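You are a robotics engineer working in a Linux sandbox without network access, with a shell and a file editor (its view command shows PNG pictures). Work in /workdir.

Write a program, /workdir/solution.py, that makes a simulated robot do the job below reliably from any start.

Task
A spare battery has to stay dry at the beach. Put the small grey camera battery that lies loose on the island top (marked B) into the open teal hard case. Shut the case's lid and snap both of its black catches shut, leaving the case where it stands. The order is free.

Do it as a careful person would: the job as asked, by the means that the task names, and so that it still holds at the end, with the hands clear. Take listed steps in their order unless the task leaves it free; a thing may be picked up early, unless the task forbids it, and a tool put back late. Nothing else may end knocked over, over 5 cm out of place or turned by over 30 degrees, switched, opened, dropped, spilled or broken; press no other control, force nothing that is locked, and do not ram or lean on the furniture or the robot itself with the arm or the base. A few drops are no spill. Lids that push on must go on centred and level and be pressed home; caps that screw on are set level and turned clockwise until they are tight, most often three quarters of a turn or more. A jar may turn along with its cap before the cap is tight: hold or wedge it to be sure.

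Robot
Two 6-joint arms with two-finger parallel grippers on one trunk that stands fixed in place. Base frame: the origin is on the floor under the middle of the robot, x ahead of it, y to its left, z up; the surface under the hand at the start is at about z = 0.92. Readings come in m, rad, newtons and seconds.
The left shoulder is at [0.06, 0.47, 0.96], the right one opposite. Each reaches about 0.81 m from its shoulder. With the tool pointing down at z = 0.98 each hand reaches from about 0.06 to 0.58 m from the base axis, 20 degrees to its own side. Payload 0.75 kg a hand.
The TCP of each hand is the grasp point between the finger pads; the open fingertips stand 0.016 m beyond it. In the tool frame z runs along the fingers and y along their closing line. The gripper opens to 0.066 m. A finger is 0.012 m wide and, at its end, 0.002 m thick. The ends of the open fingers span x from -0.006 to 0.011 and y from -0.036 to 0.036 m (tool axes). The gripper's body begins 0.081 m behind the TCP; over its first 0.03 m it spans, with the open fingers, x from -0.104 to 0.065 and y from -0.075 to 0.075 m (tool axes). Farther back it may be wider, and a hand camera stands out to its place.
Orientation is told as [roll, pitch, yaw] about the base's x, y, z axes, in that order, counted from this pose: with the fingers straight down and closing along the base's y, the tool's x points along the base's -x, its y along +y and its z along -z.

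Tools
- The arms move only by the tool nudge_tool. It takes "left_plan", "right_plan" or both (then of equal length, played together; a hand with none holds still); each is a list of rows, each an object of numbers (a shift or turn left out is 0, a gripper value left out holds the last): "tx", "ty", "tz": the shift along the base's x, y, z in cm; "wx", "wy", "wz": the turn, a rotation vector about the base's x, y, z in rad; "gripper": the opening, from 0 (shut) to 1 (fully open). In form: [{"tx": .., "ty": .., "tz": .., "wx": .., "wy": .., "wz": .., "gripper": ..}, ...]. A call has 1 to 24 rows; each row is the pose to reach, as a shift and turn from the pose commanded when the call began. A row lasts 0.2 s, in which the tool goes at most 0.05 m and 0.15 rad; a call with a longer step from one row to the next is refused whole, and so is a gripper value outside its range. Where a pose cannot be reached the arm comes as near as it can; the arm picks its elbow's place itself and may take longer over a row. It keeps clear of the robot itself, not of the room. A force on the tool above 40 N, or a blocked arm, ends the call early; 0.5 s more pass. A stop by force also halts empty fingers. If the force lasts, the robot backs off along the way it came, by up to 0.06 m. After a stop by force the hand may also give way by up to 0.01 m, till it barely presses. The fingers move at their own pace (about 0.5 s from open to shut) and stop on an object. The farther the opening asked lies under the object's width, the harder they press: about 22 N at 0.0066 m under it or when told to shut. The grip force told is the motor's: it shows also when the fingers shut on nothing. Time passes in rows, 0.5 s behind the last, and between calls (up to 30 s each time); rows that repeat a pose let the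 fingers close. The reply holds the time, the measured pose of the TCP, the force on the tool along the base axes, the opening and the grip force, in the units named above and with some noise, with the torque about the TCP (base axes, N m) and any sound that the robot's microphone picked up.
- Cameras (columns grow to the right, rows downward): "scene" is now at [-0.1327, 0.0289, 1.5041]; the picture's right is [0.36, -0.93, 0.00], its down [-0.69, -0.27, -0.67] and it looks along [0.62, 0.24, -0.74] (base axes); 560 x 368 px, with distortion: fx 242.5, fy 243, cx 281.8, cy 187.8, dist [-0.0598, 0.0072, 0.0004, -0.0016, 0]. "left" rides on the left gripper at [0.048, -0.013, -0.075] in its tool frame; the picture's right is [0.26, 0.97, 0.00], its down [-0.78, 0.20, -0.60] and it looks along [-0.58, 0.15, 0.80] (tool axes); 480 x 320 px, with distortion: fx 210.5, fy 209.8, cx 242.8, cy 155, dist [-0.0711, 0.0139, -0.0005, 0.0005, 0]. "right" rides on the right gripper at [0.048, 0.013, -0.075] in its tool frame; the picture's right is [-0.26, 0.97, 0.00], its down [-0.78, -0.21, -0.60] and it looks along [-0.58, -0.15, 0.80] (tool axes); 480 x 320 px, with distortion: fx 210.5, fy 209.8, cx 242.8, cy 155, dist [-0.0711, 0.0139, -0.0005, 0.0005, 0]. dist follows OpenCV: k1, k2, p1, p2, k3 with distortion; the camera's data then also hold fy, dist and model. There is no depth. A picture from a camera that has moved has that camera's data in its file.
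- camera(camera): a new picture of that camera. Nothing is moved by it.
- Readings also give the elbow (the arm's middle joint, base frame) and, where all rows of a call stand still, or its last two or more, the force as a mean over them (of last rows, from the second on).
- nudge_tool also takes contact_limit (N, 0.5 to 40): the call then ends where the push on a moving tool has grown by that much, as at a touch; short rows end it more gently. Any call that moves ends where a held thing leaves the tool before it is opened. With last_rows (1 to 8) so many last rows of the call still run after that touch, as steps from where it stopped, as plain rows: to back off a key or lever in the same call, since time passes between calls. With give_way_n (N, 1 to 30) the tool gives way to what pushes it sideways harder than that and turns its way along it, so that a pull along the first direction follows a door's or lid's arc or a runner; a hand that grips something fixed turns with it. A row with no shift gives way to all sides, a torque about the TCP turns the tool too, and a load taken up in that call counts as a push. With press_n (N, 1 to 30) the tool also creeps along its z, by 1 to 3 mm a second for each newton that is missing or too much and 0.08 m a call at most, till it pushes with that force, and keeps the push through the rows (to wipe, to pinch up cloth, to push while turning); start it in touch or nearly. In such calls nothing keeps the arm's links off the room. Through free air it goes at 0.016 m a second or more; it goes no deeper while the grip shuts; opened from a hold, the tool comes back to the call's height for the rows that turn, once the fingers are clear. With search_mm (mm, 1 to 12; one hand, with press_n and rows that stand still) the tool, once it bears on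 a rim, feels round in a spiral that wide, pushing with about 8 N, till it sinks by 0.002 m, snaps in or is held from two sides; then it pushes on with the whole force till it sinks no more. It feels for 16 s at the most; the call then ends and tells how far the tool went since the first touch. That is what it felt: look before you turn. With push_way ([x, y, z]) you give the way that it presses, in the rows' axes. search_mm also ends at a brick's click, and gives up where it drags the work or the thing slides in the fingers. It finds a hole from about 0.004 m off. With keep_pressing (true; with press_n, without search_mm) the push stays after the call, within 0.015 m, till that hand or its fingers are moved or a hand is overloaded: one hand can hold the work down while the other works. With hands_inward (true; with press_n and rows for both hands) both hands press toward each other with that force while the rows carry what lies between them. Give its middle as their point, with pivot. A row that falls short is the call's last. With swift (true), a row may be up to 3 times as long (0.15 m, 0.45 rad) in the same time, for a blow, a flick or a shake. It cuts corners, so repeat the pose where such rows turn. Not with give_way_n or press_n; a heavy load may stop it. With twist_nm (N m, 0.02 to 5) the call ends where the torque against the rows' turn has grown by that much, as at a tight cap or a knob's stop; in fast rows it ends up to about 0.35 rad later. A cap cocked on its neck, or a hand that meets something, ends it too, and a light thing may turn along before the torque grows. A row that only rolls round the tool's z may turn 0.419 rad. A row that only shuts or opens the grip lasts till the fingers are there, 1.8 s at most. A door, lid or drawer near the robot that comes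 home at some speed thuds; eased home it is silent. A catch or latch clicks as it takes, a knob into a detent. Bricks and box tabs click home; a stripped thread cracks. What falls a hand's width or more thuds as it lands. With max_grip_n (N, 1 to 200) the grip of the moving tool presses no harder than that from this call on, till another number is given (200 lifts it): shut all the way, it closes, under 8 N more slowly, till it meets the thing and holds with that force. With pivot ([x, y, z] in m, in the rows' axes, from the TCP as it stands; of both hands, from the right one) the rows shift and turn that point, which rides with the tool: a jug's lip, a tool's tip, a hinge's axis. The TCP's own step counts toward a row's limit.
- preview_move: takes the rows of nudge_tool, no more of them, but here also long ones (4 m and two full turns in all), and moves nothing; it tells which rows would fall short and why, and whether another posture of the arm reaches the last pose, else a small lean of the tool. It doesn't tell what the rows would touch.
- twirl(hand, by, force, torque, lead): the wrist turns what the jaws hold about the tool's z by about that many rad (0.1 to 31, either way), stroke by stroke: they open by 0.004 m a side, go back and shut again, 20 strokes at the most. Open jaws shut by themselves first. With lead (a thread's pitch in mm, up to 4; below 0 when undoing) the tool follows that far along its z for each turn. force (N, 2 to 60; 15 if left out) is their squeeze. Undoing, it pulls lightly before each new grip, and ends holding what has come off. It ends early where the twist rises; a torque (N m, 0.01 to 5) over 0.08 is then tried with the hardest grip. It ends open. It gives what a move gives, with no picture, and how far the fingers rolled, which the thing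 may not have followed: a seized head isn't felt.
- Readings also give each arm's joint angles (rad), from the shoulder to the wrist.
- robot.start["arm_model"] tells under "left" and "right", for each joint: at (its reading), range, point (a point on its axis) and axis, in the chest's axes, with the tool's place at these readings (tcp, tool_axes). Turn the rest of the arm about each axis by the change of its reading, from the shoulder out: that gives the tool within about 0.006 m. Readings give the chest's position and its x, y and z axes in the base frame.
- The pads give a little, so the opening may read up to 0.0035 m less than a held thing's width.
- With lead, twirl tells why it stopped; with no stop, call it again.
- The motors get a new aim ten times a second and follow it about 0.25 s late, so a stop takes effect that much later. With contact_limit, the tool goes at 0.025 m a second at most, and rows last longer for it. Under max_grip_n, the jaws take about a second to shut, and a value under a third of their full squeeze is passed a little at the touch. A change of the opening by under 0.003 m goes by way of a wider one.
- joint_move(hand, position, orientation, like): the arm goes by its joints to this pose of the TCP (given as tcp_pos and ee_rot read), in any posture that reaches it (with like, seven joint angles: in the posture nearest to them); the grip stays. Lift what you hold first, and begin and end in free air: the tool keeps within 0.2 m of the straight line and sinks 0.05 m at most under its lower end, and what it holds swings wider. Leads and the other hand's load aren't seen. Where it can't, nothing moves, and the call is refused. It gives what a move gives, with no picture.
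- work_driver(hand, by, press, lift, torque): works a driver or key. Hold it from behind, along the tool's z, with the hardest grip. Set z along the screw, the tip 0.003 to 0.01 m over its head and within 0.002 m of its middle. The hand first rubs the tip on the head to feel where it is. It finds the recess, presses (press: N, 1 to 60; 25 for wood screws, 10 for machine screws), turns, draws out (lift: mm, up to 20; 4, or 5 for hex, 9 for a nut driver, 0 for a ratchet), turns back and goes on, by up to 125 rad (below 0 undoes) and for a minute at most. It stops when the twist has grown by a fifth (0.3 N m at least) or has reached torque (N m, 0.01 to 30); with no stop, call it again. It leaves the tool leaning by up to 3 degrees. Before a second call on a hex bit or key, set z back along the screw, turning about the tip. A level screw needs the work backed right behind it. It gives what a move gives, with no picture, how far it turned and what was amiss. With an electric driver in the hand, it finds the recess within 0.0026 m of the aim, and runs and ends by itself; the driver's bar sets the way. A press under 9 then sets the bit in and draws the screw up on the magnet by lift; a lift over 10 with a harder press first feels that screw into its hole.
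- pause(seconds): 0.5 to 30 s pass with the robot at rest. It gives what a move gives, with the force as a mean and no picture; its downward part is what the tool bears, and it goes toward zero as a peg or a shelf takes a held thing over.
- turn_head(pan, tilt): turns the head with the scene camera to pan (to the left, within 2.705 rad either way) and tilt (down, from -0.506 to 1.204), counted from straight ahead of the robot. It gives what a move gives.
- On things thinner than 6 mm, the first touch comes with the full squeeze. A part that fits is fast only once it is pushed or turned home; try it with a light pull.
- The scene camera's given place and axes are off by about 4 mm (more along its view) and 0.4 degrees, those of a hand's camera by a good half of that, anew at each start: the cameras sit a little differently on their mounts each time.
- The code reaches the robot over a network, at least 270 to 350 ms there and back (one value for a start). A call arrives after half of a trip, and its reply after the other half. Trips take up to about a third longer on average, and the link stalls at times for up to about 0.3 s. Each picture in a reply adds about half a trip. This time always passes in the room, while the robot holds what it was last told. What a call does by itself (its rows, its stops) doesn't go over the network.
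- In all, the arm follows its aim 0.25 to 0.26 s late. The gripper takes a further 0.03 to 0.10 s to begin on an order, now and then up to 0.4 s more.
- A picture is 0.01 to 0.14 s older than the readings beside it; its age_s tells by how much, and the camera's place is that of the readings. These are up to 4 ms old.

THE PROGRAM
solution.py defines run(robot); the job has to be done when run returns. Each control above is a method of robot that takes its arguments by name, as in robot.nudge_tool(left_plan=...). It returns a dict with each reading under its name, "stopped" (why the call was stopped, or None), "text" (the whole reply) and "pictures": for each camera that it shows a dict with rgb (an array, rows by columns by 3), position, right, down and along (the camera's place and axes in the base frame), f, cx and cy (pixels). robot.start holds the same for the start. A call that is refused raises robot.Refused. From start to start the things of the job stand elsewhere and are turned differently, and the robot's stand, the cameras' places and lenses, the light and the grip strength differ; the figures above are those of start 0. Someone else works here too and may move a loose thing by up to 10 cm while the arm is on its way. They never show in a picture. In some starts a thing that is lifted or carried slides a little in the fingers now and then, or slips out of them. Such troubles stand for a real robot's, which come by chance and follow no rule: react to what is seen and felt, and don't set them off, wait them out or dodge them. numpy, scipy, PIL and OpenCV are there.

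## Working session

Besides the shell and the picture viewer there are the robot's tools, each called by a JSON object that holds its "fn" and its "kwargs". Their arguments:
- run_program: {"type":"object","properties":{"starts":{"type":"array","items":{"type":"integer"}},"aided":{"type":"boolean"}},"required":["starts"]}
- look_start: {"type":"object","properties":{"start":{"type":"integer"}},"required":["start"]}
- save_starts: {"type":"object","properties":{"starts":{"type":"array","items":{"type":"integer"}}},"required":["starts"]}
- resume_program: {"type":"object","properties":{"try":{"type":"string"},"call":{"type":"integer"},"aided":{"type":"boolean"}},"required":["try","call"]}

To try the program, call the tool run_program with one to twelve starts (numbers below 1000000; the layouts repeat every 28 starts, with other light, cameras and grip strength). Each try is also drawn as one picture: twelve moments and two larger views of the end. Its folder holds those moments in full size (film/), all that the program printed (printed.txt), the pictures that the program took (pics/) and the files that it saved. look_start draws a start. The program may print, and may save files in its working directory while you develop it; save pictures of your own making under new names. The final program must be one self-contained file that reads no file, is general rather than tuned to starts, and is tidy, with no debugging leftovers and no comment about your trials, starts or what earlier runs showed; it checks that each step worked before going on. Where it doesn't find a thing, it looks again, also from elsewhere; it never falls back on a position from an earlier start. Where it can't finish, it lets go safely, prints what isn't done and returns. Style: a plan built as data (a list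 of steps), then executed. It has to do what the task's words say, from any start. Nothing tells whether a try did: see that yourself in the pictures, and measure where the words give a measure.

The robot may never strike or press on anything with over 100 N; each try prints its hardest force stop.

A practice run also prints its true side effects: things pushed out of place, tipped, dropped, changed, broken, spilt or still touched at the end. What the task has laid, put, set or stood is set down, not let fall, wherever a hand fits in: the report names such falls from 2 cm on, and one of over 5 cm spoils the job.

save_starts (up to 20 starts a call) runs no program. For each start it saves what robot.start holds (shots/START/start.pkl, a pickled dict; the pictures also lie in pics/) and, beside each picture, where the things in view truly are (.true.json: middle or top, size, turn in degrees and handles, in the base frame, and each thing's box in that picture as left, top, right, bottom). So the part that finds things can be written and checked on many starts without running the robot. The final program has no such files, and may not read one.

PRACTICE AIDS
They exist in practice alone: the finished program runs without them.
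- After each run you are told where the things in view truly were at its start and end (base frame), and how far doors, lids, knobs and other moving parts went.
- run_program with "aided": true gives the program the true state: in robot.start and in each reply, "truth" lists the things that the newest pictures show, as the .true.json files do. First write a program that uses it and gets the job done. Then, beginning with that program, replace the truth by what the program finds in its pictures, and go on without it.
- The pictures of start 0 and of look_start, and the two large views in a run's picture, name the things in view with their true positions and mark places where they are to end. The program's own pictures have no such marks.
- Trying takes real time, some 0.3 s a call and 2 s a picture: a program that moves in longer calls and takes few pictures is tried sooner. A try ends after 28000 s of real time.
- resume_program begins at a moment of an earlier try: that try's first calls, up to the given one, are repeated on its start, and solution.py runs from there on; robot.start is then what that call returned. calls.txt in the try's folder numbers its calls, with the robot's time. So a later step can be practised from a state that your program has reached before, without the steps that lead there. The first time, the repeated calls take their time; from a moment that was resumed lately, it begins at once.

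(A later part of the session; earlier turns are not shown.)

```bash
cd /workdir && ls -R dev | head -50 && wc -l dev/src/* && cat dev/src/a_geometry.py dev/src/b_models.py
```

```text
dev:
D22.pkl
e1.py
e2.py
e3.py
e4.py
e5.py
fingercal.py
fit0.py
grid.py
layouts.py
lib0.py
m.png
mont.py
sheet0.png
sheet1.png
sheet2.png
showlog.py
src
tab.py
tv.py
x22.pkl

dev/src:
a_geometry.py
b_models.py
c_vision.py
  132 dev/src/a_geometry.py
  133 dev/src/b_models.py
  340 dev/src/c_vision.py
  605 total
"""Put the spare camera battery into the hard case, shut the lid and snap both catches.

The case and the battery are found by fitting models of them to the pictures. Each move is
chosen from many hand poses by reach and clearance, aimed with the hand's own camera, and
checked afterwards. Poses are 4 x 4 matrices in the base frame; units are m, rad and N.
"""
from dataclasses import dataclass, field
from itertools import product
from math import pi, radians

import cv2
import numpy as np
from scipy import ndimage
from scipy.optimize import minimize
from scipy.spatial import ConvexHull
from scipy.spatial.transform import Rotation

X, Y, Z = 0, 1, 2
TABLE = 0.92


class Setback(Exception):
    """A step did not go as planned; the message says how."""


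# ---------------------------------------------------------------------------- geometry

def shift(x=0.0, y=0.0, z=0.0):
    """Pose of a plain shift; arrays give a stack of poses."""
    offset = np.stack(np.broadcast_arrays(x, y, z), axis=-1)
    pose = np.tile(np.eye(4), offset.shape[:-1] + (1, 1))
    pose[..., :3, 3] = offset
    return pose


def spin(axis, angle):
    """Pose of a turn about one axis; an array gives a stack of poses."""
    pose = np.tile(np.eye(4), np.shape(angle) + (1, 1))
    i, j = (axis + 1) % 3, (axis + 2) % 3
    pose[..., i, i] = pose[..., j, j] = np.cos(angle)
    pose[..., j, i] = np.sin(angle)
    pose[..., i, j] = -np.sin(angle)
    return pose


def pose_of(rotation, position):
    pose = np.eye(4)
    pose[:3, :3], pose[:3, 3] = rotation, position
    return pose


def apply(pose, points):
    """Points (n, 3) carried by a pose or by each of a stack of poses."""
    return np.asarray(points) @ np.swapaxes(pose[..., :3, :3], -1, -2) + pose[..., None, :3, 3]


def unit(vectors):
    return vectors / (np.linalg.norm(vectors, axis=-1, keepdims=True) + 1e-12)


def grid(*values):
    """Every combination of the given values, as one array for each argument."""
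    return np.array(list(product(*values)), dtype=float).T


def degrees_from(first, last, step):
    return np.radians(np.arange(first, last + 1e-6, step))


inverse = np.linalg.inv
FINGERS_DOWN = spin(Y, pi)


def leaning(heading, lean, roll=0.0):
    """Tool axes with the fingers leaning toward a heading, then rolled about themselves."""
    return spin(Z, heading) @ spin(Y, -lean) @ FINGERS_DOWN @ spin(Z, roll)


def ring(x0, x1, y0, y1, z, radius=0.0, inset=0.0):
    """Corners of a level rectangle, rounded if a radius is given."""
    middles = [(x1 - radius, y1 - radius), (x0 + radius, y1 - radius),
               (x0 + radius, y0 + radius), (x1 - radius, y0 + radius)]
    arc = np.linspace(0, pi / 2, 4 if radius else 1)
    return np.array([(x + (radius - inset) * np.cos(a), y + (radius - inset) * np.sin(a), z)
                     for k, (x, y) in enumerate(middles) for a in arc + k * pi / 2])


def block(x0, x1, y0, y1, z0, z1):
    return [ring(x0, x1, y0, y1, z0), ring(x0, x1, y0, y1, z1)]


def edge_dots(rings, spacing):
    """Dots along the edges of a solid made of stacked rings, and the edges' directions."""
    edges = [pair for r in rings for pair in zip(r, np.roll(r, -1, axis=0))]
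    edges += [pair for low, high in zip(rings, rings[1:]) for pair in zip(low, high)]
    dots, ways = [], []
    for a, b in edges:
        count = max(1, round(np.linalg.norm(b - a) / spacing))
        dots += [a + (b - a) * (k + 0.5) / count for k in range(count)]
        ways += [unit(b - a)] * count
    return np.array(dots), np.array(ways)


def skin(rings, spacing):
    """Corners and edge dots of a solid: the points that stand for it in clearance checks."""
    return np.vstack(rings + [edge_dots(rings, spacing)[0]])


class Piece:
    """A convex solid of one colour that rides on one link of a thing."""

    def __init__(self, link, colour, rings):
        self.link, self.colour, self.corners = link, colour, np.vstack(rings)
        self.faces = np.unique(ConvexHull(self.corners).equations.round(7), axis=0)
        self.dots, self.ways = edge_dots(rings, 0.003)

    def first_hit(self, origin, rays):
        """How far each ray goes until it enters the piece; infinite where it misses."""
        slope = rays @ self.faces[:, :3].T + 1e-12
        reach = -(self.faces[:, :3] @ origin + self.faces[:, 3]) / slope
        enter = np.where(slope < 0, reach, 0.0).max(axis=1)
        leave = np.where(slope > 0, reach, np.inf).min(axis=1)
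        return np.where(enter < leave, enter, np.inf)


def box_distance(points, pose, bounds):
    """Distance from points to a box (x0, x1, y0, y1, z0, z1) at a pose; below 0 inside."""
    local = (points - pose[:3, 3]) @ pose[:3, :3]
    beyond = np.maximum(np.array(bounds[::2]) - local, local - np.array(bounds[1::2]))
    return np.linalg.norm(np.maximum(beyond, 0), axis=-1) + np.minimum(beyond.max(axis=-1), 0)


# ---------------------------------------------------------------------------- the things
# The case's own frame stands on the table under the tray's middle, with x toward the catches.

NOTHING, TEAL, BLACK = 0, 1, 2
TRAY, LID = 0, 1
CATCHES = (2, 3)
CATCH_Y = {2: -0.055, 3: 0.055}
HINGE = shift(-0.068, 0, 0.05)
CATCH_PIVOT = shift(0.0705, 0, 0.028)
LID_LENGTH, LID_THICKNESS, LID_TOP = 0.132, 0.015, 0.065
TRAY_FLOOR = 0.004
CATCH_LENGTH, CATCH_BACK = 0.046, 0.007
OPEN_LID, OPEN_CATCH = radians(100), radians(80)

CASE_PIECES = [
    Piece(TRAY, TEAL, [ring(-0.0646, 0.0646, -0.0996, 0.0996, z, 0.012, inset)
                       for z, inset in ((0, 0.003), (0.003, 0), (0.049, 0))]),
    Piece(LID, TEAL, [ring(0.003, LID_LENGTH, -0.0996, 0.0996, z, 0.005, inset)
                      for z, inset in ((0.002, 0), (0.012, 0), (0.0142, 0.002))]),
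    Piece(LID, BLACK, block(0.0084, 0.1255, -0.094, 0.094, 0.0014, 0.004)),
    Piece(LID, TEAL, block(0.13, 0.147, -0.018, 0.018, 0.005, 0.010))]
for _link, _y in CATCH_Y.items():
    CASE_PIECES += [
        Piece(LID, TEAL, block(0.13, 0.139, _y - 0.013, _y + 0.013, 0.001, 0.007)),
        Piece(TRAY, TEAL, block(0.06, 0.075, _y - 0.020, _y - 0.015, 0.022, 0.034)),
        Piece(TRAY, TEAL, block(0.06, 0.075, _y + 0.015, _y + 0.020, 0.022, 0.034)),
        Piece(_link, BLACK, block(0.003, 0.0065, -0.014, 0.014, -0.003, 0.0335)),
        Piece(_link, BLACK, block(-0.0045, 0.0065, -0.014, 0.014, 0.0302, 0.0335)),
        Piece(_link, BLACK, block(0.0035, 0.0065, -0.010, 0.010, 0.0335, CATCH_LENGTH))]

CASE_BOXES = {
    TRAY: [(-0.067, -0.060, -0.1, 0.1, 0, 0.05), (0.060, 0.065, -0.1, 0.1, 0, 0.05),
           (-0.065, 0.065, -0.1, -0.095, 0, 0.05), (-0.065, 0.065, 0.095, 0.1, 0, 0.05)],
    LID: [(0, LID_LENGTH, -0.1, 0.1, 0, LID_THICKNESS), (0.13, 0.139, -0.068, 0.068, 0, 0.007),
          (0.13, 0.147, -0.018, 0.018, 0.005, 0.010)],
    **{link: [(-0.004, CATCH_BACK, -0.014, 0.014, -0.003, CATCH_LENGTH)] for link in CATCHES}}

BATTERY_SIZE = np.array([0.052, 0.036, 0.018])


@dataclass
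class Case:
    """Where the case stands (x, y, heading) and the angles of its lid and two catches."""
    values: np.ndarray

    @property
    def pose(self):
        return shift(*self.values[:2], TABLE) @ spin(Z, self.values[2])

    def angle(self, link):
        return self.values[2 + link]

    def with_angle(self, link, angle):
        values = self.values.copy()
        values[2 + link] = angle
        return Case(values)

    def links(self):
        tray = self.pose
        return [tray, tray @ HINGE @ spin(Y, -self.angle(LID))] + [
            tray @ shift(y=CATCH_Y[link]) @ CATCH_PIVOT @ spin(Y, self.angle(link))
            for link in CATCHES]

    def boxes(self, without=()):
        return [(pose, bounds) for link, pose in enumerate(self.links())
                if link not in without for bounds in CASE_BOXES[link]]


# ---------------------------------------------------------------------------- the robot's body

UPPER_ARM, FOREARM, WRIST_TO_TCP, ELBOW_BEND = 0.3059, 0.3, 0.1997, 0.196
JOINT_LOW = np.array([-2.0, -1.7, 0.45, -2.9, 0.2, -2.9])
JOINT_HIGH = np.array([2.0, 1.15, 2.9, 2.9, 2.14, 2.9])
FULL_OPENING = 0.066
TIP = np.array([0.0037, 0.0, 0.0157])


def tool_pose(shoulder, joints):
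    """The tool's pose at these joint angles (waist to wrist roll, counted as on the right arm)."""
    waist, upper, elbow, twist, wrist, roll = np.moveaxis(joints, -1, 0)
    return (shift(*shoulder) @ spin(Z, waist) @ spin(Y, upper + ELBOW_BEND) @ shift(z=UPPER_ARM)
            @ spin(Y, elbow - ELBOW_BEND) @ shift(z=FOREARM) @ spin(Z, twist) @ spin(Y, wrist)
            @ spin(Z, roll) @ shift(z=WRIST_TO_TCP))


def joint_angles(shoulder, pose):
    """The elbow-up joint angles for a tool pose; out of reach, those of the stretched arm."""
    to_wrist = pose[..., :3, 3] - WRIST_TO_TCP * pose[..., :3, 2] - shoulder
    x, y, z = np.moveaxis(to_wrist, -1, 0)
    cosine = (x * x + y * y + z * z - UPPER_ARM ** 2 - FOREARM ** 2) / (2 * UPPER_ARM * FOREARM)
    bend, waist = np.arccos(np.clip(cosine, -1, 1)), np.arctan2(y, x)
    upper = np.arctan2(np.hypot(x, y), z) - np.arctan2(FOREARM * np.sin(bend),
                                                       UPPER_ARM + FOREARM * np.cos(bend))
    rest = spin(Y, -upper - bend) @ spin(Z, -waist) @ pose
    return np.stack([waist, upper - ELBOW_BEND, bend + ELBOW_BEND,
                     np.arctan2(rest[..., 1, 2], rest[..., 0, 2]),
                     np.arccos(np.clip(rest[..., 2, 2], -1, 1)),
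                     np.arctan2(rest[..., 2, 1], -rest[..., 2, 0])], axis=-1)


def arm_balls(shoulder, joints):
    """Middles of the balls, ARM_RADIUS wide, that stand for the upper arm and the forearm."""
    waist, upper, elbow = np.moveaxis(joints, -1, 0)[:3]
    root = shift(*shoulder) @ spin(Z, waist) @ spin(Y, upper + ELBOW_BEND)
    bent = root @ shift(z=UPPER_ARM) @ spin(Y, elbow - ELBOW_BEND)
    return np.concatenate([apply(root, np.outer([0.2, 0.25], [0, 0, 1])),
                           apply(bent, np.outer(np.linspace(0, FOREARM, 11), [0, 0, 1]))], axis=-2)


ARM_RADIUS = 0.035


def finger_rings(opening, side):
    """Cross sections of one finger in the tool frame, from its tip to its root."""
    sections = ((0.0157, -0.0013, 0.0088, 0, 0.0015), (-0.06, -0.0245, 0.026, 0.005, 0.032),
                (-0.081, -0.022, 0.022, 0.003, 0.03))
    return [ring(x0, x1, side * (opening / 2 + y0), side * (opening / 2 + y1), z)
            for z, x0, x1, y0, y1 in sections]


def finger_points(opening):
    return np.vstack([skin(finger_rings(opening, side), 0.012) for side in (1, -1)])


def palm_points(camera):
    """Rail, motor, wrist link, the mount on the tool's -x side, and the hand camera."""
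    blocks = (block(-0.023, 0.023, -0.075, 0.075, -0.111, -0.081),
              block(-0.04, 0.022, -0.035, 0.035, -0.2, -0.111),
              [ring(-0.112, -0.06, -0.025, 0.025, -0.104), ring(-0.1, -0.04, -0.025, 0.025, -0.15)])
    housing = apply(camera, skin(block(-0.011, 0.011, -0.011, 0.011, -0.022, 0), 0.02))
    return np.vstack([skin(rings, 0.025) for rings in blocks] + [housing])
```

```bash
cd /workdir && cat dev/src/c_vision.py && cat /tmp/t.py && cat dev/tv.py dev/layouts.py
```

```text
# ---------------------------------------------------------------------------- pictures

class Picture:
    """A camera's picture, freed of distortion, with the pose that the camera was said to have."""

    def __init__(self, data):
        height, width = data["rgb"].shape[:2]
        lens = np.array([[data["f"], 0, data["cx"]], [0, data.get("fy", data["f"]), data["cy"]],
                         [0, 0, 1]])
        self.f, self.middle = 0.96 * data["f"], np.array([data["cx"], data["cy"]])
        pinhole = np.array([[self.f, 0, data["cx"]], [0, self.f, data["cy"]], [0, 0, 1]])
        maps = cv2.initUndistortRectifyMap(lens, np.array(data.get("dist", np.zeros(5)), float),
                                           None, pinhole, (width, height), cv2.CV_32FC1)
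        self.rgb = cv2.remap(np.ascontiguousarray(data["rgb"]), *maps, cv2.INTER_CUBIC,
                             borderMode=cv2.BORDER_REPLICATE).astype(np.float32)
        self.clear = ((maps[0] > 1) & (maps[0] < width - 2)
                      & (maps[1] > 1) & (maps[1] < height - 2))
        axes = np.array([data["right"], data["down"], data["along"]]).T
        self.pose = pose_of(Rotation.from_matrix(axes).as_matrix(), data["position"])

        red, green, blue = np.moveaxis(self.rgb, -1, 0)
        self.grey = (red + green + blue) / 3
        total = 3 * self.grey + 30
        self.cyan = np.minimum(green, blue) - red
        self.cool = (blue - red) / total
        self.blue = np.minimum(blue - green, blue - red) / total
        self.teal = (self.cyan / total > 0.03) & (self.blue < 0.02 + 0.3 * self.cyan / total)

    def project(self, points, pose=None):
        """Pixels of points, as seen from the camera's pose or from the given ones."""
        local = apply(inverse(self.pose if pose is None else pose), points)
        return self.middle + self.f * local[..., :2] / np.maximum(local[..., 2:], 1e-3)

    def on_level(self, pixels, height):
        """Where the rays through pixels meet a level plane."""
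        rays = np.c_[(np.atleast_2d(pixels) - self.middle) / self.f, np.ones(np.size(pixels) // 2)]
        rays = rays @ self.pose[:3, :3].T
        reach = (height - self.pose[2, 3]) / np.minimum(rays[:, 2:], -1e-3)
        return self.pose[:3, 3] + reach * rays

    def shape_of(self, points):
        """Mask of the convex solid with these corners."""
        mask = np.zeros(self.grey.shape, np.uint8)
        corners = np.clip(self.project(points), -4000, 4000)
        cv2.fillConvexPoly(mask, cv2.convexHull(np.round(corners * 8).astype(np.int32)), 1, shift=3)
        return mask > 0

    def hide(self, points, pixels=3):
        """Leave out what lies behind the convex solid with these corners."""
        self.clear &= ~ndimage.binary_dilation(self.shape_of(points), iterations=pixels)

    def shows(self, pixels):
        return sample(self.clear.astype(np.float32), pixels, "constant") > 0.99


def sample(image, pixels, mode="nearest"):
    return ndimage.map_coordinates(image, [pixels[..., 1], pixels[..., 0]], order=1, mode=mode)


def find_edges(image, pixels, normals, reach):
    """The steepest fall of the image along each normal: its offset in pixels, and its size."""
    steps = np.arange(-reach - 1, reach + 1.01, 0.5)
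    profile = sample(image, pixels[:, None] + steps[:, None] * normals[:, None])
    fall = profile[:, :-4] - profile[:, 4:]
    peak = (fall * (1 - 0.4 * np.abs(steps[2:-2]) / reach)).argmax(axis=1)
    inner = np.clip(peak, 1, fall.shape[1] - 2)
    before, top, after = (fall[np.arange(len(fall)), inner + k] for k in (-1, 0, 1))
    fine = np.clip(0.25 * (before - after) / np.minimum(before - 2 * top + after, -1e-6), -.5, .5)
    return steps[inner + 2] + fine, np.where(peak == inner, top, 0.0)


def solve(misfit, values, prior, spread, noise):
    """Values that make the misfits small without straying from a prior, and their covariance."""
    weight_of_prior = inverse(spread)
    for _ in range(3):
        errors = misfit(values)
        slopes = np.stack([(misfit(values + step) - errors) / 1e-5
                           for step in 1e-5 * np.eye(len(values))], axis=1)
        weights = min(1.0, 40 / len(errors)) / (noise ** 2 + errors ** 2)
        certainty = weight_of_prior + slopes.T @ (weights[:, None] * slopes)
        values = values - np.linalg.solve(certainty, slopes.T @ (weights * errors)
                                          + weight_of_prior @ (values - prior))
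    return values, inverse(certainty)


def moved(values):
    """Pose of a small shift (first three values) and turn (last three)."""
    return pose_of(Rotation.from_rotvec(values[3:]).as_matrix(), values[:3])


def camera_on_hand(pictures, nominal):
    """Where a hand camera really sits, from the edges of the open fingers in its pictures."""
    along = np.linspace(0.1, 0.9, 12)[:, None]
    dots, ways, inward = [], [], []
    for side in (1, -1):
        chain = np.array([(-0.0153, 0.0033, -0.03), (-0.0013, 0, 0.0157), (0.0088, 0, 0.0157),
                          (0.0088, 0.001, 0.0157), (0.0185, 0.0192, -0.03)])
        chain = (chain + [0, FULL_OPENING / 2, 0]) * [1, side, 1]
        for a, b in zip(chain[[0, 1, 3]], chain[[1, 2, 4]]):
            dots.append(a + along * (b - a))
            ways.append(np.tile(unit(b - a), (len(along), 1)))
            inward.append(np.tile(chain.mean(axis=0), (len(along), 1)))
    dots, ways, inward = np.vstack(dots), np.vstack(ways), np.vstack(inward)
    lens, dark = pictures[0], -np.mean([np.log(p.grey + 10) for p in pictures], axis=0)
    values, spread = np.zeros(6), np.diag(np.r_[0.002, 0.002, 0.003, 0.002, 0.002, 0.003] ** 2)
    for reach in (16, 10, 6, 4, 3, 2):
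        camera = nominal @ moved(values)
        pixels = lens.project(dots, camera)
        normals = unit(lens.project(dots + 1e-4 * ways, camera) - pixels)[:, ::-1] * [1, -1]
        normals *= np.sign(np.sum(normals * (pixels - lens.project(inward, camera)), 1))[:, None]
        offset, fall = find_edges(dark, pixels, normals, reach)
        seen, found = fall > 0.1, pixels + offset[:, None] * normals
        if seen.mean() < 0.5:
            return nominal
        values, _ = solve(lambda v: np.sum((lens.project(dots, nominal @ moved(v)) - found)
                                           * normals, axis=1)[seen],
                          values, np.zeros(6), spread, reach / 6)
    return nominal @ moved(values)


# ---------------------------------------------------------------------------- seeing the case

DOT_LINK = np.concatenate([[piece.link] * len(piece.dots) for piece in CASE_PIECES])
DOTS = np.vstack([piece.dots for piece in CASE_PIECES])
DOT_WAYS = np.vstack([piece.ways for piece in CASE_PIECES])


def case_dots(case, which, nudge=0.0):
    links = np.array(case.links())[DOT_LINK[which]]
    local = DOTS[which] + nudge * DOT_WAYS[which]
    return np.einsum("nij,nj->ni", links[:, :3, :3], local) + links[:, :3, 3]


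def cast(case, eye, rays):
    """Colour and distance of what each ray meets first on the case."""
    links = case.links()
    reach = np.array([piece.first_hit(apply(inverse(links[piece.link]), [eye])[0],
                                      rays @ links[piece.link][:3, :3]) for piece in CASE_PIECES])
    colours = np.array([piece.colour for piece in CASE_PIECES])[reach.argmin(axis=0)]
    return np.where(np.isfinite(reach.min(axis=0)), colours, NOTHING), reach.min(axis=0)


class Outline:
    """The dots of the case's model at which a picture should change colour."""

    def __init__(self, picture, case, links=(TRAY, LID) + CATCHES):
        which, eye = np.flatnonzero(np.isin(DOT_LINK, links)), picture.pose[:3, 3]
        which = which[picture.shows(picture.project(case_dots(case, which)))]
        dots, ahead = case_dots(case, which), case_dots(case, which, 1e-4)
        distance, rays = np.linalg.norm(dots - eye, axis=1), unit(dots - eye)
        across = unit(np.cross(rays, ahead - dots))
        sides = [cast(case, eye, rays + across * pixels / picture.f)
                 for pixels in (0.02, -0.02, 1.5, -1.5)]
        (one, reach_one), (other, reach_other), (far_one, _), (far_other, _) = sides
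        keep = ((one != other) & (one == far_one) & (other == far_other)
                & (np.abs(np.minimum(reach_one, reach_other) - distance) < 0.0015))
        self.is_teal = ((one == TEAL) | (other == TEAL))[keep]
        outward = np.where(other[keep] == np.where(self.is_teal, TEAL, BLACK), 1, -1)
        self.picture, self.which, self.pixels = picture, which[keep], picture.project(dots[keep])
        normals = unit(picture.project(ahead[keep]) - self.pixels)[:, ::-1] * [1, -1]
        sideways = picture.project((dots + 1e-4 * across)[keep]) - self.pixels
        self.normals = normals * (outward * np.sign(np.sum(normals * sideways, axis=1)))[:, None]

    def match(self, reach):
        """How far off the picture's edges lie from the dots, and at which dots there is one."""
        teal = find_edges(self.picture.cyan, self.pixels, self.normals, reach)
        black = find_edges(-self.picture.grey, self.pixels, self.normals, reach)
        found = np.where(self.is_teal, teal[1] > 4, black[1] > 8)
        return np.where(self.is_teal, teal[0], black[0]), found

    def agreement(self):
        offset, found = self.match(3)
        return found & (np.abs(offset) < 1.3)


def teal_shape(picture, case):
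    """Mask of where the case should look teal."""
    tray, lid = case.links()[:2]
    mask = picture.shape_of(apply(lid, CASE_PIECES[1].corners))
    if apply(inverse(lid), [picture.pose[:3, 3]])[0, Z] < 0:
        mask &= ~picture.shape_of(apply(lid, CASE_PIECES[2].corners))
    return (mask | picture.shape_of(apply(tray, CASE_PIECES[0].corners))) & picture.clear


def overlap(mask, other):
    return np.count_nonzero(mask & other) / max(1, np.count_nonzero(mask | other))


def teal_patch(picture):
    """The largest patch of teal that lies over the part of the table within reach."""
    labels, count = ndimage.label(ndimage.binary_dilation(picture.teal, iterations=3))
    best = np.zeros_like(picture.teal)
    for label in 1 + np.argsort(-np.bincount(labels.ravel(), minlength=count + 1)[1:])[:6]:
        patch = picture.teal & picture.clear & (labels == label)
        if patch.sum() > max(150, best.sum()):
            x, y, _ = picture.on_level(np.argwhere(patch).mean(axis=0)[::-1], TABLE + 0.05)[0]
            if 0.1 < x < 0.95 and abs(y) < 0.65:
                best = patch
    return best


def rough_cases(picture, headings, lid_angles, catch_angles):
    """Stands of the case, best first, at which its model covers the picture's teal patch."""
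    patch = teal_patch(picture)
    if not patch.any():
        return []
    middle = picture.on_level(np.argwhere(patch).mean(axis=0)[::-1], TABLE + 0.05)[0, :2]
    scored = []
    for heading, lid in product(headings, lid_angles):
        case = Case(np.r_[middle, heading, lid, catch_angles])
        for _ in range(2):
            drawn = cv2.moments(teal_shape(picture, case).astype(np.uint8), True)
            pixel = np.array([drawn["m10"], drawn["m01"]]) / max(drawn["m00"], 1)
            case.values[:2] += middle - picture.on_level(pixel, TABLE + 0.05)[0, :2]
        scored.append((overlap(teal_shape(picture, case), patch), case))
    return [case for _, case in sorted(scored, key=lambda pair: -pair[0])]


def teal_offset(picture, case, reach):
    """The shift in pixels that lays the case's model best on the picture's teal."""
    seen = np.where(picture.clear, picture.teal - 0.5, 0).astype(np.float32)
    drawn = teal_shape(picture, case).astype(np.float32)
    score = cv2.matchTemplate(np.pad(seen, reach), drawn, cv2.TM_CCORR)
    rows, columns = np.indices(score.shape) - reach
    score -= 0.05 * drawn.sum() * (rows ** 2 + columns ** 2) / reach ** 2
    return np.array(cv2.minMaxLoc(score)[3], float) - reach


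def fit_case(picture, camera_at, prior, spread, reaches):
    """Fit the case's six values, followed by those that place the camera, to a picture.

    Returns the values, their covariance and the share of the outline that the picture bears out.
    """
    values, covariance = prior.copy(), spread
    for count, reach in enumerate(reaches):
        picture.pose = camera_at(values[6:])
        case = Case(values[:6])
        outline = Outline(picture, case)
        offset, found = outline.match(reach)
        if count == 0:
            offset, found = outline.normals @ teal_offset(picture, case, reach), outline.is_teal
        elif reach > 3:
            found &= outline.is_teal
        if found.sum() < 30:
            return prior, spread, 0.0
        which, normals = outline.which[found], outline.normals[found]
        edges = outline.pixels[found] + offset[found, None] * normals

        def misfit(v):
            pixels = picture.project(case_dots(Case(v[:6]), which), camera_at(v[6:]))
            return np.sum((pixels - edges) * normals, axis=1)

        values, covariance = solve(misfit, values, prior, spread, max(0.4, reach / 6))
    picture.pose = camera_at(values[6:])
    outline = Outline(picture, Case(values[:6]))
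    return values, covariance, outline.agreement()[outline.is_teal].mean()


def catch_angle(picture, case, link):
    """The angle at which a catch's outline agrees best with the picture; None if none does."""
    angles, scores = degrees_from(0, 80, 4), []
    for angle in angles:
        agrees = Outline(picture, case.with_angle(link, angle), [link]).agreement()
        scores.append(agrees.sum() / (len(agrees) + 8))
    scores = ndimage.gaussian_filter1d(scores, 0.7, mode="nearest")
    return angles[scores.argmax()] if scores.max() > 0.45 else None


# ---------------------------------------------------------------------------- seeing the battery

def label_pattern(blur):
    """Points on and around the battery's top, with how blue and how bright each should look."""
    y, x = np.mgrid[-28:28.1:0.5, -36:36.1:0.5]

    def patch(x0, x1, y0, y1):
        return 1.0 * ((x >= x0) & (x <= x1) & (y >= y0) & (y <= y1))

    letter = patch(-25, -17.5, -4, 5)
    cool = 0.3 * patch(-25, 25, -17, 17) + 0.7 * patch(-25, -16, -17, 17) - 0.5 * letter
    bright = (letter + 0.6 * patch(-13, 19, 8, 12.5) + 0.35 * patch(-13, 22, -0.5, 2.3)
              + 0.35 * patch(-13, 20, -9.5, -6.7))
    step = max(2, int(1.5e3 * blur))
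    cool, bright = (ndimage.gaussian_filter(image, 2e3 * blur)[::step, ::step].ravel()
                    for image in (cool, bright))
    points = 1e-3 * np.stack([x, y, 0 * x], axis=-1)[::step, ::step].reshape(-1, 3)
    return points, cool, bright


def likeness(seen, pattern, trend):
    """Correlation of sampled values with a pattern, after a smooth trend is taken from both."""
    basis = np.linalg.qr(trend)[0]
    seen, pattern = (values - values @ basis @ basis.T for values in (seen, pattern))
    return unit(seen) @ unit(pattern)


def find_label(picture, wanted, level, free_level):
    """Pose of the battery's top face, by its label, and how well it matches (1 at best).

    Only places for which wanted(point) holds are tried. With free_level the face's height is
    taken from the label's size in the picture.
    """
    blue = ndimage.gaussian_filter(picture.blue, 1.0)
    peaks = ((blue == ndimage.maximum_filter(blue, 7)) & picture.clear
             & (blue > ndimage.uniform_filter(blue, 31) + 0.02))
    pixels = np.argwhere(peaks)[np.argsort(-blue[peaks])][:, ::-1]
    spots = [spot for spot in picture.on_level(pixels, level) if wanted(spot)]
    best, best_score = None, 0.0
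    for spot in spots[:12]:
        eye = picture.pose[:3, 3]
        points, cool, bright = label_pattern(max(0.0009, np.linalg.norm(spot - eye) / picture.f))
        face = (np.abs(points[:, X]) < 0.0235) & (np.abs(points[:, Y]) < 0.0155)
        plane = np.c_[np.ones(len(points)), points[:, :2]]

        def top(x, y, heading, depth=0.0):
            place = spot + np.stack(np.broadcast_arrays(x, y, 0.0), axis=-1) / 1e3
            place = place + unit(spot - eye) * depth / 3e2
            return shift(*np.moveaxis(place, -1, 0)) @ spin(Z, heading / 30)

        def score(poses):
            pixels = picture.project(apply(poses, points))
            return (0.6 * likeness(sample(picture.cool, pixels), cool, plane[:, :1])
                    + 0.4 * likeness(sample(picture.grey, pixels)[..., face], bright[face],
                                     plane[face]))

        heading, aside = grid(degrees_from(0, 352, 8), np.arange(-14, 15, 3.5))
        tries = np.stack([20.5 * np.cos(heading) - aside * np.sin(heading),
                          20.5 * np.sin(heading) + aside * np.cos(heading), 30 * heading])
        rough = score(top(*tries))
        if rough.max() < 0.6 * best_score:
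            continue
        start = np.r_[tries[:, rough.argmax()], [0.0] * free_level]
        simplex = np.vstack([start, start + 2 * np.eye(len(start))])
        result = minimize(lambda v: 0.002 * np.sum(v[3:] ** 2) - score(top(*v)), start,
                          method="Nelder-Mead",
                          options={"initial_simplex": simplex, "xatol": 0.05, "fatol": 1e-4})
        if -result.fun > best_score:
            best, best_score = top(*result.x), -result.fun
    return best, best_score


exec(open('dev/tv.py').read())
for s,l in LAY.items():
    d=pickle.load(open(f'shots/{s}/start.pkl','rb')); t=time.time()
    P=Picture(d['pictures']['scene']); p0=P.pose.copy()
    res=[]
    for c in rough_cases(P,degrees_from(0,350,10),[OPEN_LID],[OPEN_CATCH]*2)[:3]:
        v,_,q=fit_case(P,lambda v:shift(z=v[0])@p0,np.r_[c.values,0],np.diag(np.r_[.02,.02,.2,.1,.05,.05,.003]**2),(6,6,4,3,2,2)); P.pose=p0
        res.append((q,v))
    q,v=max(res,key=lambda r:r[0]); t1=time.time()
    b,sc=find_label(P,lambda p:.1<p[0]<.85 and abs(p[1])<.6,TABLE+.018,False)
    print(s,'q %.2f'%q,(v[:2]-l['case'][:2])*1000,np.degrees([wrap(v[2]-l['case'][2]),*v[3:6]]),'%.1f'%(v[6]*1e3),'| bat %.2f'%sc,(b[:2,3]-l['bat'][:2])*1000,round(np.degrees(wrap(np.arctan2(b[1,0],b[0,0])-l['bat'][2]))),'%.1f %.1f'%(t1-t,time.time()-t1),end=' ')
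    for h in ('left','right'):
        Ph=Picture(d['pictures'][h]); tool=pose_of(Rotation.from_euler('xyz',d[h+'_ee_rot']).as_matrix(),d[h+'_tcp_pos'])@FINGERS_DOWN
        nom=inverse(tool)@Ph.pose; print((camera_on_hand([Ph],nom)-nom)[:3,3]*1000,end='')
    print()
import glob,sys,pickle,time
for f in sorted(glob.glob('/workdir/dev/src/[a-c]_*.py')): exec(open(f).read())
exec(open('/workdir/dev/layouts.py').read())
sys.path.insert(0,'/workdir/dev'); from mont import mont,prep
np.set_printoptions(precision=1,suppress=True,linewidth=170)
wrap=lambda a:(a+pi)%(2*pi)-pi
import json,numpy as np
LAY={}
for s in range(28):
    if s==14: continue
    T={}
    for c in ['scene','left','right']:
        for t in json.load(open(f'/workdir/shots/{s}/pics/000_{c}.true.json'))['things']: T.setdefault(t['name'],t)
    c=T['hard case']; a=np.radians(c['yaw']-90); b=T['camera battery']
    LAY[s]=dict(case=np.array([c['centre'][0]-.005*np.cos(a),c['centre'][1]-.005*np.sin(a),a]),bat=np.array([*b['centre'][:2],np.radians(b['yaw'])]),T=T)
```

```bash
cd /workdir && cat dev/lib0.py dev/e5.py dev/mont.py dev/showlog.py; ls runs
```

```text
import numpy as np, cv2, pickle, time
from scipy.spatial.transform import Rotation as Rot
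np.set_printoptions(precision=4, suppress=True, linewidth=160)
R0=np.diag([-1.,1,-1])
def rpy2R(r): return Rot.from_euler('xyz',r).as_matrix()@R0
def R2rpy(R): return Rot.from_matrix(R@R0).as_euler('xyz')
def rv(v): return Rot.from_rotvec(v).as_matrix()
def logR(R): return Rot.from_matrix(R).as_rotvec()
def toolR(az,tilt,roll=0.):
    "fingers lean toward azimuth az by tilt; roll about tool z"
    return rv([0,0,az])@rv([0,-tilt,0])@R0@rv([0,0,roll])
SH={'left':np.array([.06,.47,.96]),'right':np.array([.06,-.47,.96])}
class Bot:
    def __init__(s,robot):
        s.r=robot; s.last=robot.start; s.log=[]; s.truth={}
        s.take(robot.start,'start')
        s.cmd={h:s.pose(h) for h in SH}
    def take(s,rep,what):
        if 'left_tcp_pos' in rep: s.last=rep
        s.log.append((what,rep))
        tr=rep.get('truth')
        if tr:
            if isinstance(tr,dict): tr=tr.get('things',[])
            for t in tr: s.truth[t['name']]=t
        return rep
    def pose(s,h): return np.array(s.last[h+'_tcp_pos']),rpy2R(s.last[h+'_ee_rot'])
    def rows(s,h,way,step=.04,turn=.12,grip=None):
        p0,Ra=s.cmd[h]; out=[]; p,R=p0,Ra
        for q,Q in way:
            w=logR(Q@R.T); n=max(1,int(np.ceil(max(np.linalg.norm(q-p)/step,np.linalg.norm(w)/turn))))
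            for i in range(1,n+1): out.append((p+(q-p)*i/n,rv(w*i/n)@R))
            p,R=q,Q
        return out
    def go(s,h,way,step=.04,turn=.12,grip=None,hold=0,**kw):
        rows=s.rows(h,way,step,turn); rows+= [rows[-1]]*hold
        while rows:
            part,rows=rows[:24],rows[24:]
            p0,Ra=s.cmd[h]; plan=[]
            for p,R in part:
                d=(p-p0)*100; w=logR(R@Ra.T)
                row=dict(tx=d[0],ty=d[1],tz=d[2],wx=w[0],wy=w[1],wz=w[2])
                if grip is not None: row['gripper']=grip
                plan.append({k:float(v) for k,v in row.items()})
            rep=s.take(s.r.nudge_tool(**{h+'_plan':plan},**kw),'nudge '+h)
            s.cmd[h]=part[-1]
            if rep['stopped'] or 'out of reach' in rep['text']:
                print('STOPPED',rep['stopped'],[l for l in rep['text'].split('\n') if 'reach' in l]); s.cmd[h]=s.pose(h); return rep
        return rep
    def jgo(s,h,p,R,**kw):
        q0=ik(h,*s.cmd[h]); q1=ik(h,p,R)
        if q0 is None: q0=np.array(s.last[h+'_joint angles'])
        n=1
        while True:
            way=[fk(h,q0+(q1-q0)*i/n) for i in range(n+1)]
            if all(np.linalg.norm(a[0]-c[0])<.038 and np.linalg.norm(logR(a[1]@c[1].T))<.115 for a,c in zip(way,way[1:])): break
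            n+=1
        return s.go(h,way[1:],**kw)
    def jm(s,h,p,R,**kw):
        rep=s.take(s.r.joint_move(hand=h,position=[float(x) for x in p],orientation=[float(x) for x in R2rpy(R)],**kw),'jm '+h)
        s.cmd[h]=(np.array(p),R); return rep
    def cam(s,c): return s.take(s.r.camera(camera=c),'cam '+c)
    def err(s,h):
        p,R=s.pose(h); q,Q=s.cmd[h]
        return 'err mm %s deg %s F %s'%(np.round((p-q)*1000,1),np.round(np.degrees(logR(R@Q.T)),1),s.last[h+'_contact_force'])
    def save(s):
        pickle.dump(s.log,open('log.pkl','wb'))
L1,L2,L3,EOFF=0.3059,0.3,0.1997,0.196
def Rz(a): c,s=np.cos(a),np.sin(a); return np.array([[c,-s,0],[s,c,0],[0,0,1]])
def Ry(a): c,s=np.cos(a),np.sin(a); return np.array([[c,0,s],[0,1,0],[-s,0,c]])
def Rx(a): c,s=np.cos(a),np.sin(a); return np.array([[1,0,0],[0,c,-s],[0,s,c]])
def fk(h,q):
    m=-1 if h=='left' else 1
    q1,q2,_,q4,q5,q6,q7=q
    A=Rz(m*q1); e=SH[h]+A@Ry(q2+EOFF)@[0,0,L1]; w=e+A@Ry(q2+q4)@[0,0,L2]
    R=A@Ry(q2+q4)@Rz(m*q5)@Ry(q6)@Rz(m*q7)
    return w+R[:,2]*L3,R
def ik(h,p,R,flip=False):
    m=-1 if h=='left' else 1
    d=p-R[:,2]*L3-SH[h]; a=np.arctan2(d[1],d[0]); D=np.linalg.norm(d)
    c=(D*D-L1*L1-L2*L2)/(2*L1*L2)
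    if c>1: return None
    b=np.arccos(c); u=np.arctan2(np.hypot(d[0],d[1]),d[2])-np.arctan2(L2*np.sin(b),L1+L2*np.cos(b))
    W=(Rz(a)@Ry(u+b)).T@R
    q6=np.arccos(np.clip(W[2,2],-1,1)); s=-1 if flip else 1
    q5=np.arctan2(s*W[1,2],s*W[0,2]); q7=np.arctan2(s*W[2,1],-s*W[2,0])
    return np.array([m*a,u-EOFF,0,b+EOFF,m*q5,s*q6,m*q7])
CAMP={'left':np.array([.048,-.013,-.075]),'right':np.array([.048,.013,-.075])}
CAMR={'left':np.array([[0.26,0.97,0.0],[-0.78,0.20,-0.60],[-0.5766,0.1528,0.8026]]).T,'right':np.array([[-0.26,0.97,0.0],[-0.78,-0.21,-0.60],[-0.5766,-0.1528,0.8026]]).T}
for _h in CAMR:
    _u,_s,_v=np.linalg.svd(CAMR[_h]); CAMR[_h]=_u@_v
def okq(q,m=0.08):
    return q is not None and -1.8+m<q[1]<1.2217-m and 0.35<q[3]<3.0 and abs(q[4])<3.05-m and -1.83+m<q[5]<2.199-m and abs(q[6])<3.05-m
def aim_px(h,R,T,d,uv):
    ray=np.array([(uv[0]-242.8)/210.5,(uv[1]-155)/210,1]); ray=R@CAMR[h]@ray/np.linalg.norm(ray)
    return T-d*ray-R@CAMP[h]
def state(b):
    T=b.truth; g=lambda k:T[k]['now'] if k in T else None
    return 'lid %s catches %s %s case %s %s'%(g('hard case lid'),g('left case catch'),g('right case catch'),T['hard case']['centre'],T['hard case']['yaw'])
STD=('time','left_tcp','left_ee','left_con','left_mom','left_grip','left_joint a','left_elbow','right_tcp','right_ee','right_con','right_mom','right_grip','right_joint a','right_elbow','chest','head','taken','left joints allow','right joints allow','left_mean','right_mean','stops so far')
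def extra(r): return [l for l in r['text'].split('\n') if not l.startswith(STD)]
def settle(b,h,p,R,n=2,tol=.0015,**kw):
    for i in range(n):
        q,Q=b.pose(h); c,Cm=b.cmd[h]
        if np.linalg.norm(q-p)<tol: break
        r=b.go(h,[(c+p-q,R@Q.T@Cm)],**kw)
        if extra(r): print('   ',extra(r))
def run(robot):
    b=Bot(robot)
    try:
        F=Rz(np.radians(132)); C=np.array([0.481,0.131,0.92])-F@[.005,0,0]; h='left'; a=np.radians(-48)
        R=toolR(a,.28,np.pi/2); off=np.array([0,.0035,-.001])
        ys=R[:,1]*np.sign(R[:,1]@F[:,0])
        def inner(X,w): return C+F@(np.array(X)-off)-R[:,2]*.016+ys*w/2
        def at(): return F.T@(b.pose(h)[0]+b.pose(h)[1][:,2]*.016-ys*b.last[h+'_grip_width']/2-C)+off
        y=.055
        b.go(h,[(b.cmd[h][0]+[0,0,.04],b.cmd[h][1])])
        b.jgo(h,inner([.048,y,.10],.066),R,grip=1); settle(b,h,inner([.048,y,.078],.066),R); b.cam(h); print(at(),b.err(h))
        c=b.cmd[h][0]
        r=b.go(h,[(c-[0,0,.04],R)],step=.004,contact_limit=8); print(at(),b.err(h),extra(r)); b.cam(h); print(state(b))
        for i in range(3):
            r=b.go(h,[(b.cmd[h][0]-[0,0,.005],b.cmd[h][1])],hold=1); print(at(),b.err(h),extra(r))
        w=.066
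        for i in range(8):
            w-=.005
            r=b.go(h,[(b.cmd[h][0]-ys*.0025,b.cmd[h][1])],grip=w/.066); b.cam(h); print(round(w,3),r[h+'_grip_width'],r[h+'_grip_force'],at(),b.err(h),extra(r),state(b))
        b.go(h,[(b.cmd[h][0]+ys*.004,b.cmd[h][1])],grip=.7)
        b.go(h,[(b.cmd[h][0]+[0,0,.06],b.cmd[h][1])]); b.cam(h); print(state(b))
    finally: b.save()
import sys,cv2,numpy as np
def prep(im,gamma=0.65): return (255*(im/255.)**gamma).astype(np.uint8)
def mont(ims,cols,out,scale=1):
    ims=[cv2.resize(i,None,fx=scale,fy=scale,interpolation=cv2.INTER_CUBIC) for i in ims]
    H=max(i.shape[0] for i in ims);W=max(i.shape[1] for i in ims)
    ims=[cv2.copyMakeBorder(i,0,H-i.shape[0],0,W-i.shape[1],0) for i in ims]
    while len(ims)%cols: ims.append(ims[0]*0)
    cv2.imwrite(out,np.vstack([np.hstack(ims[i:i+cols]) for i in range(0,len(ims),cols)]))
if __name__=='__main__':
    cols=int(sys.argv[1]);sc=float(sys.argv[2])
    ims=[]
    for f in sys.argv[3:]:
        im=prep(cv2.imread(f)); cv2.putText(im,f.split('/')[-1][:-4],(3,12),0,0.4,(0,255,255),1); ims.append(im)
    mont(ims,cols,'/workdir/dev/m.png',sc)
import pickle,sys
std=('time','left_tcp','left_ee','left_con','left_mom','left_grip','left_joint a','left_elbow','right_tcp','right_ee','right_con','right_mom','right_grip','right_joint a','right_elbow','chest','head','taken','left joints allow','right joints allow')
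L=pickle.load(open(sys.argv[1]+'/log.pkl','rb'))
for i,(w,r) in enumerate(L):
    ex=[l for l in r['text'].split('\n') if not l.startswith(std)]
    h='left' if 'left' in w else 'right'
    if h+'_tcp_pos' in r: print(i,w,r[h+'_tcp_pos'],r[h+'_ee_rot'],r[h+'_joint angles'],r['stopped'],ex)
002_start1
004_start1
005_start22
006_start22
007_start22
008_start22
009_start22
```

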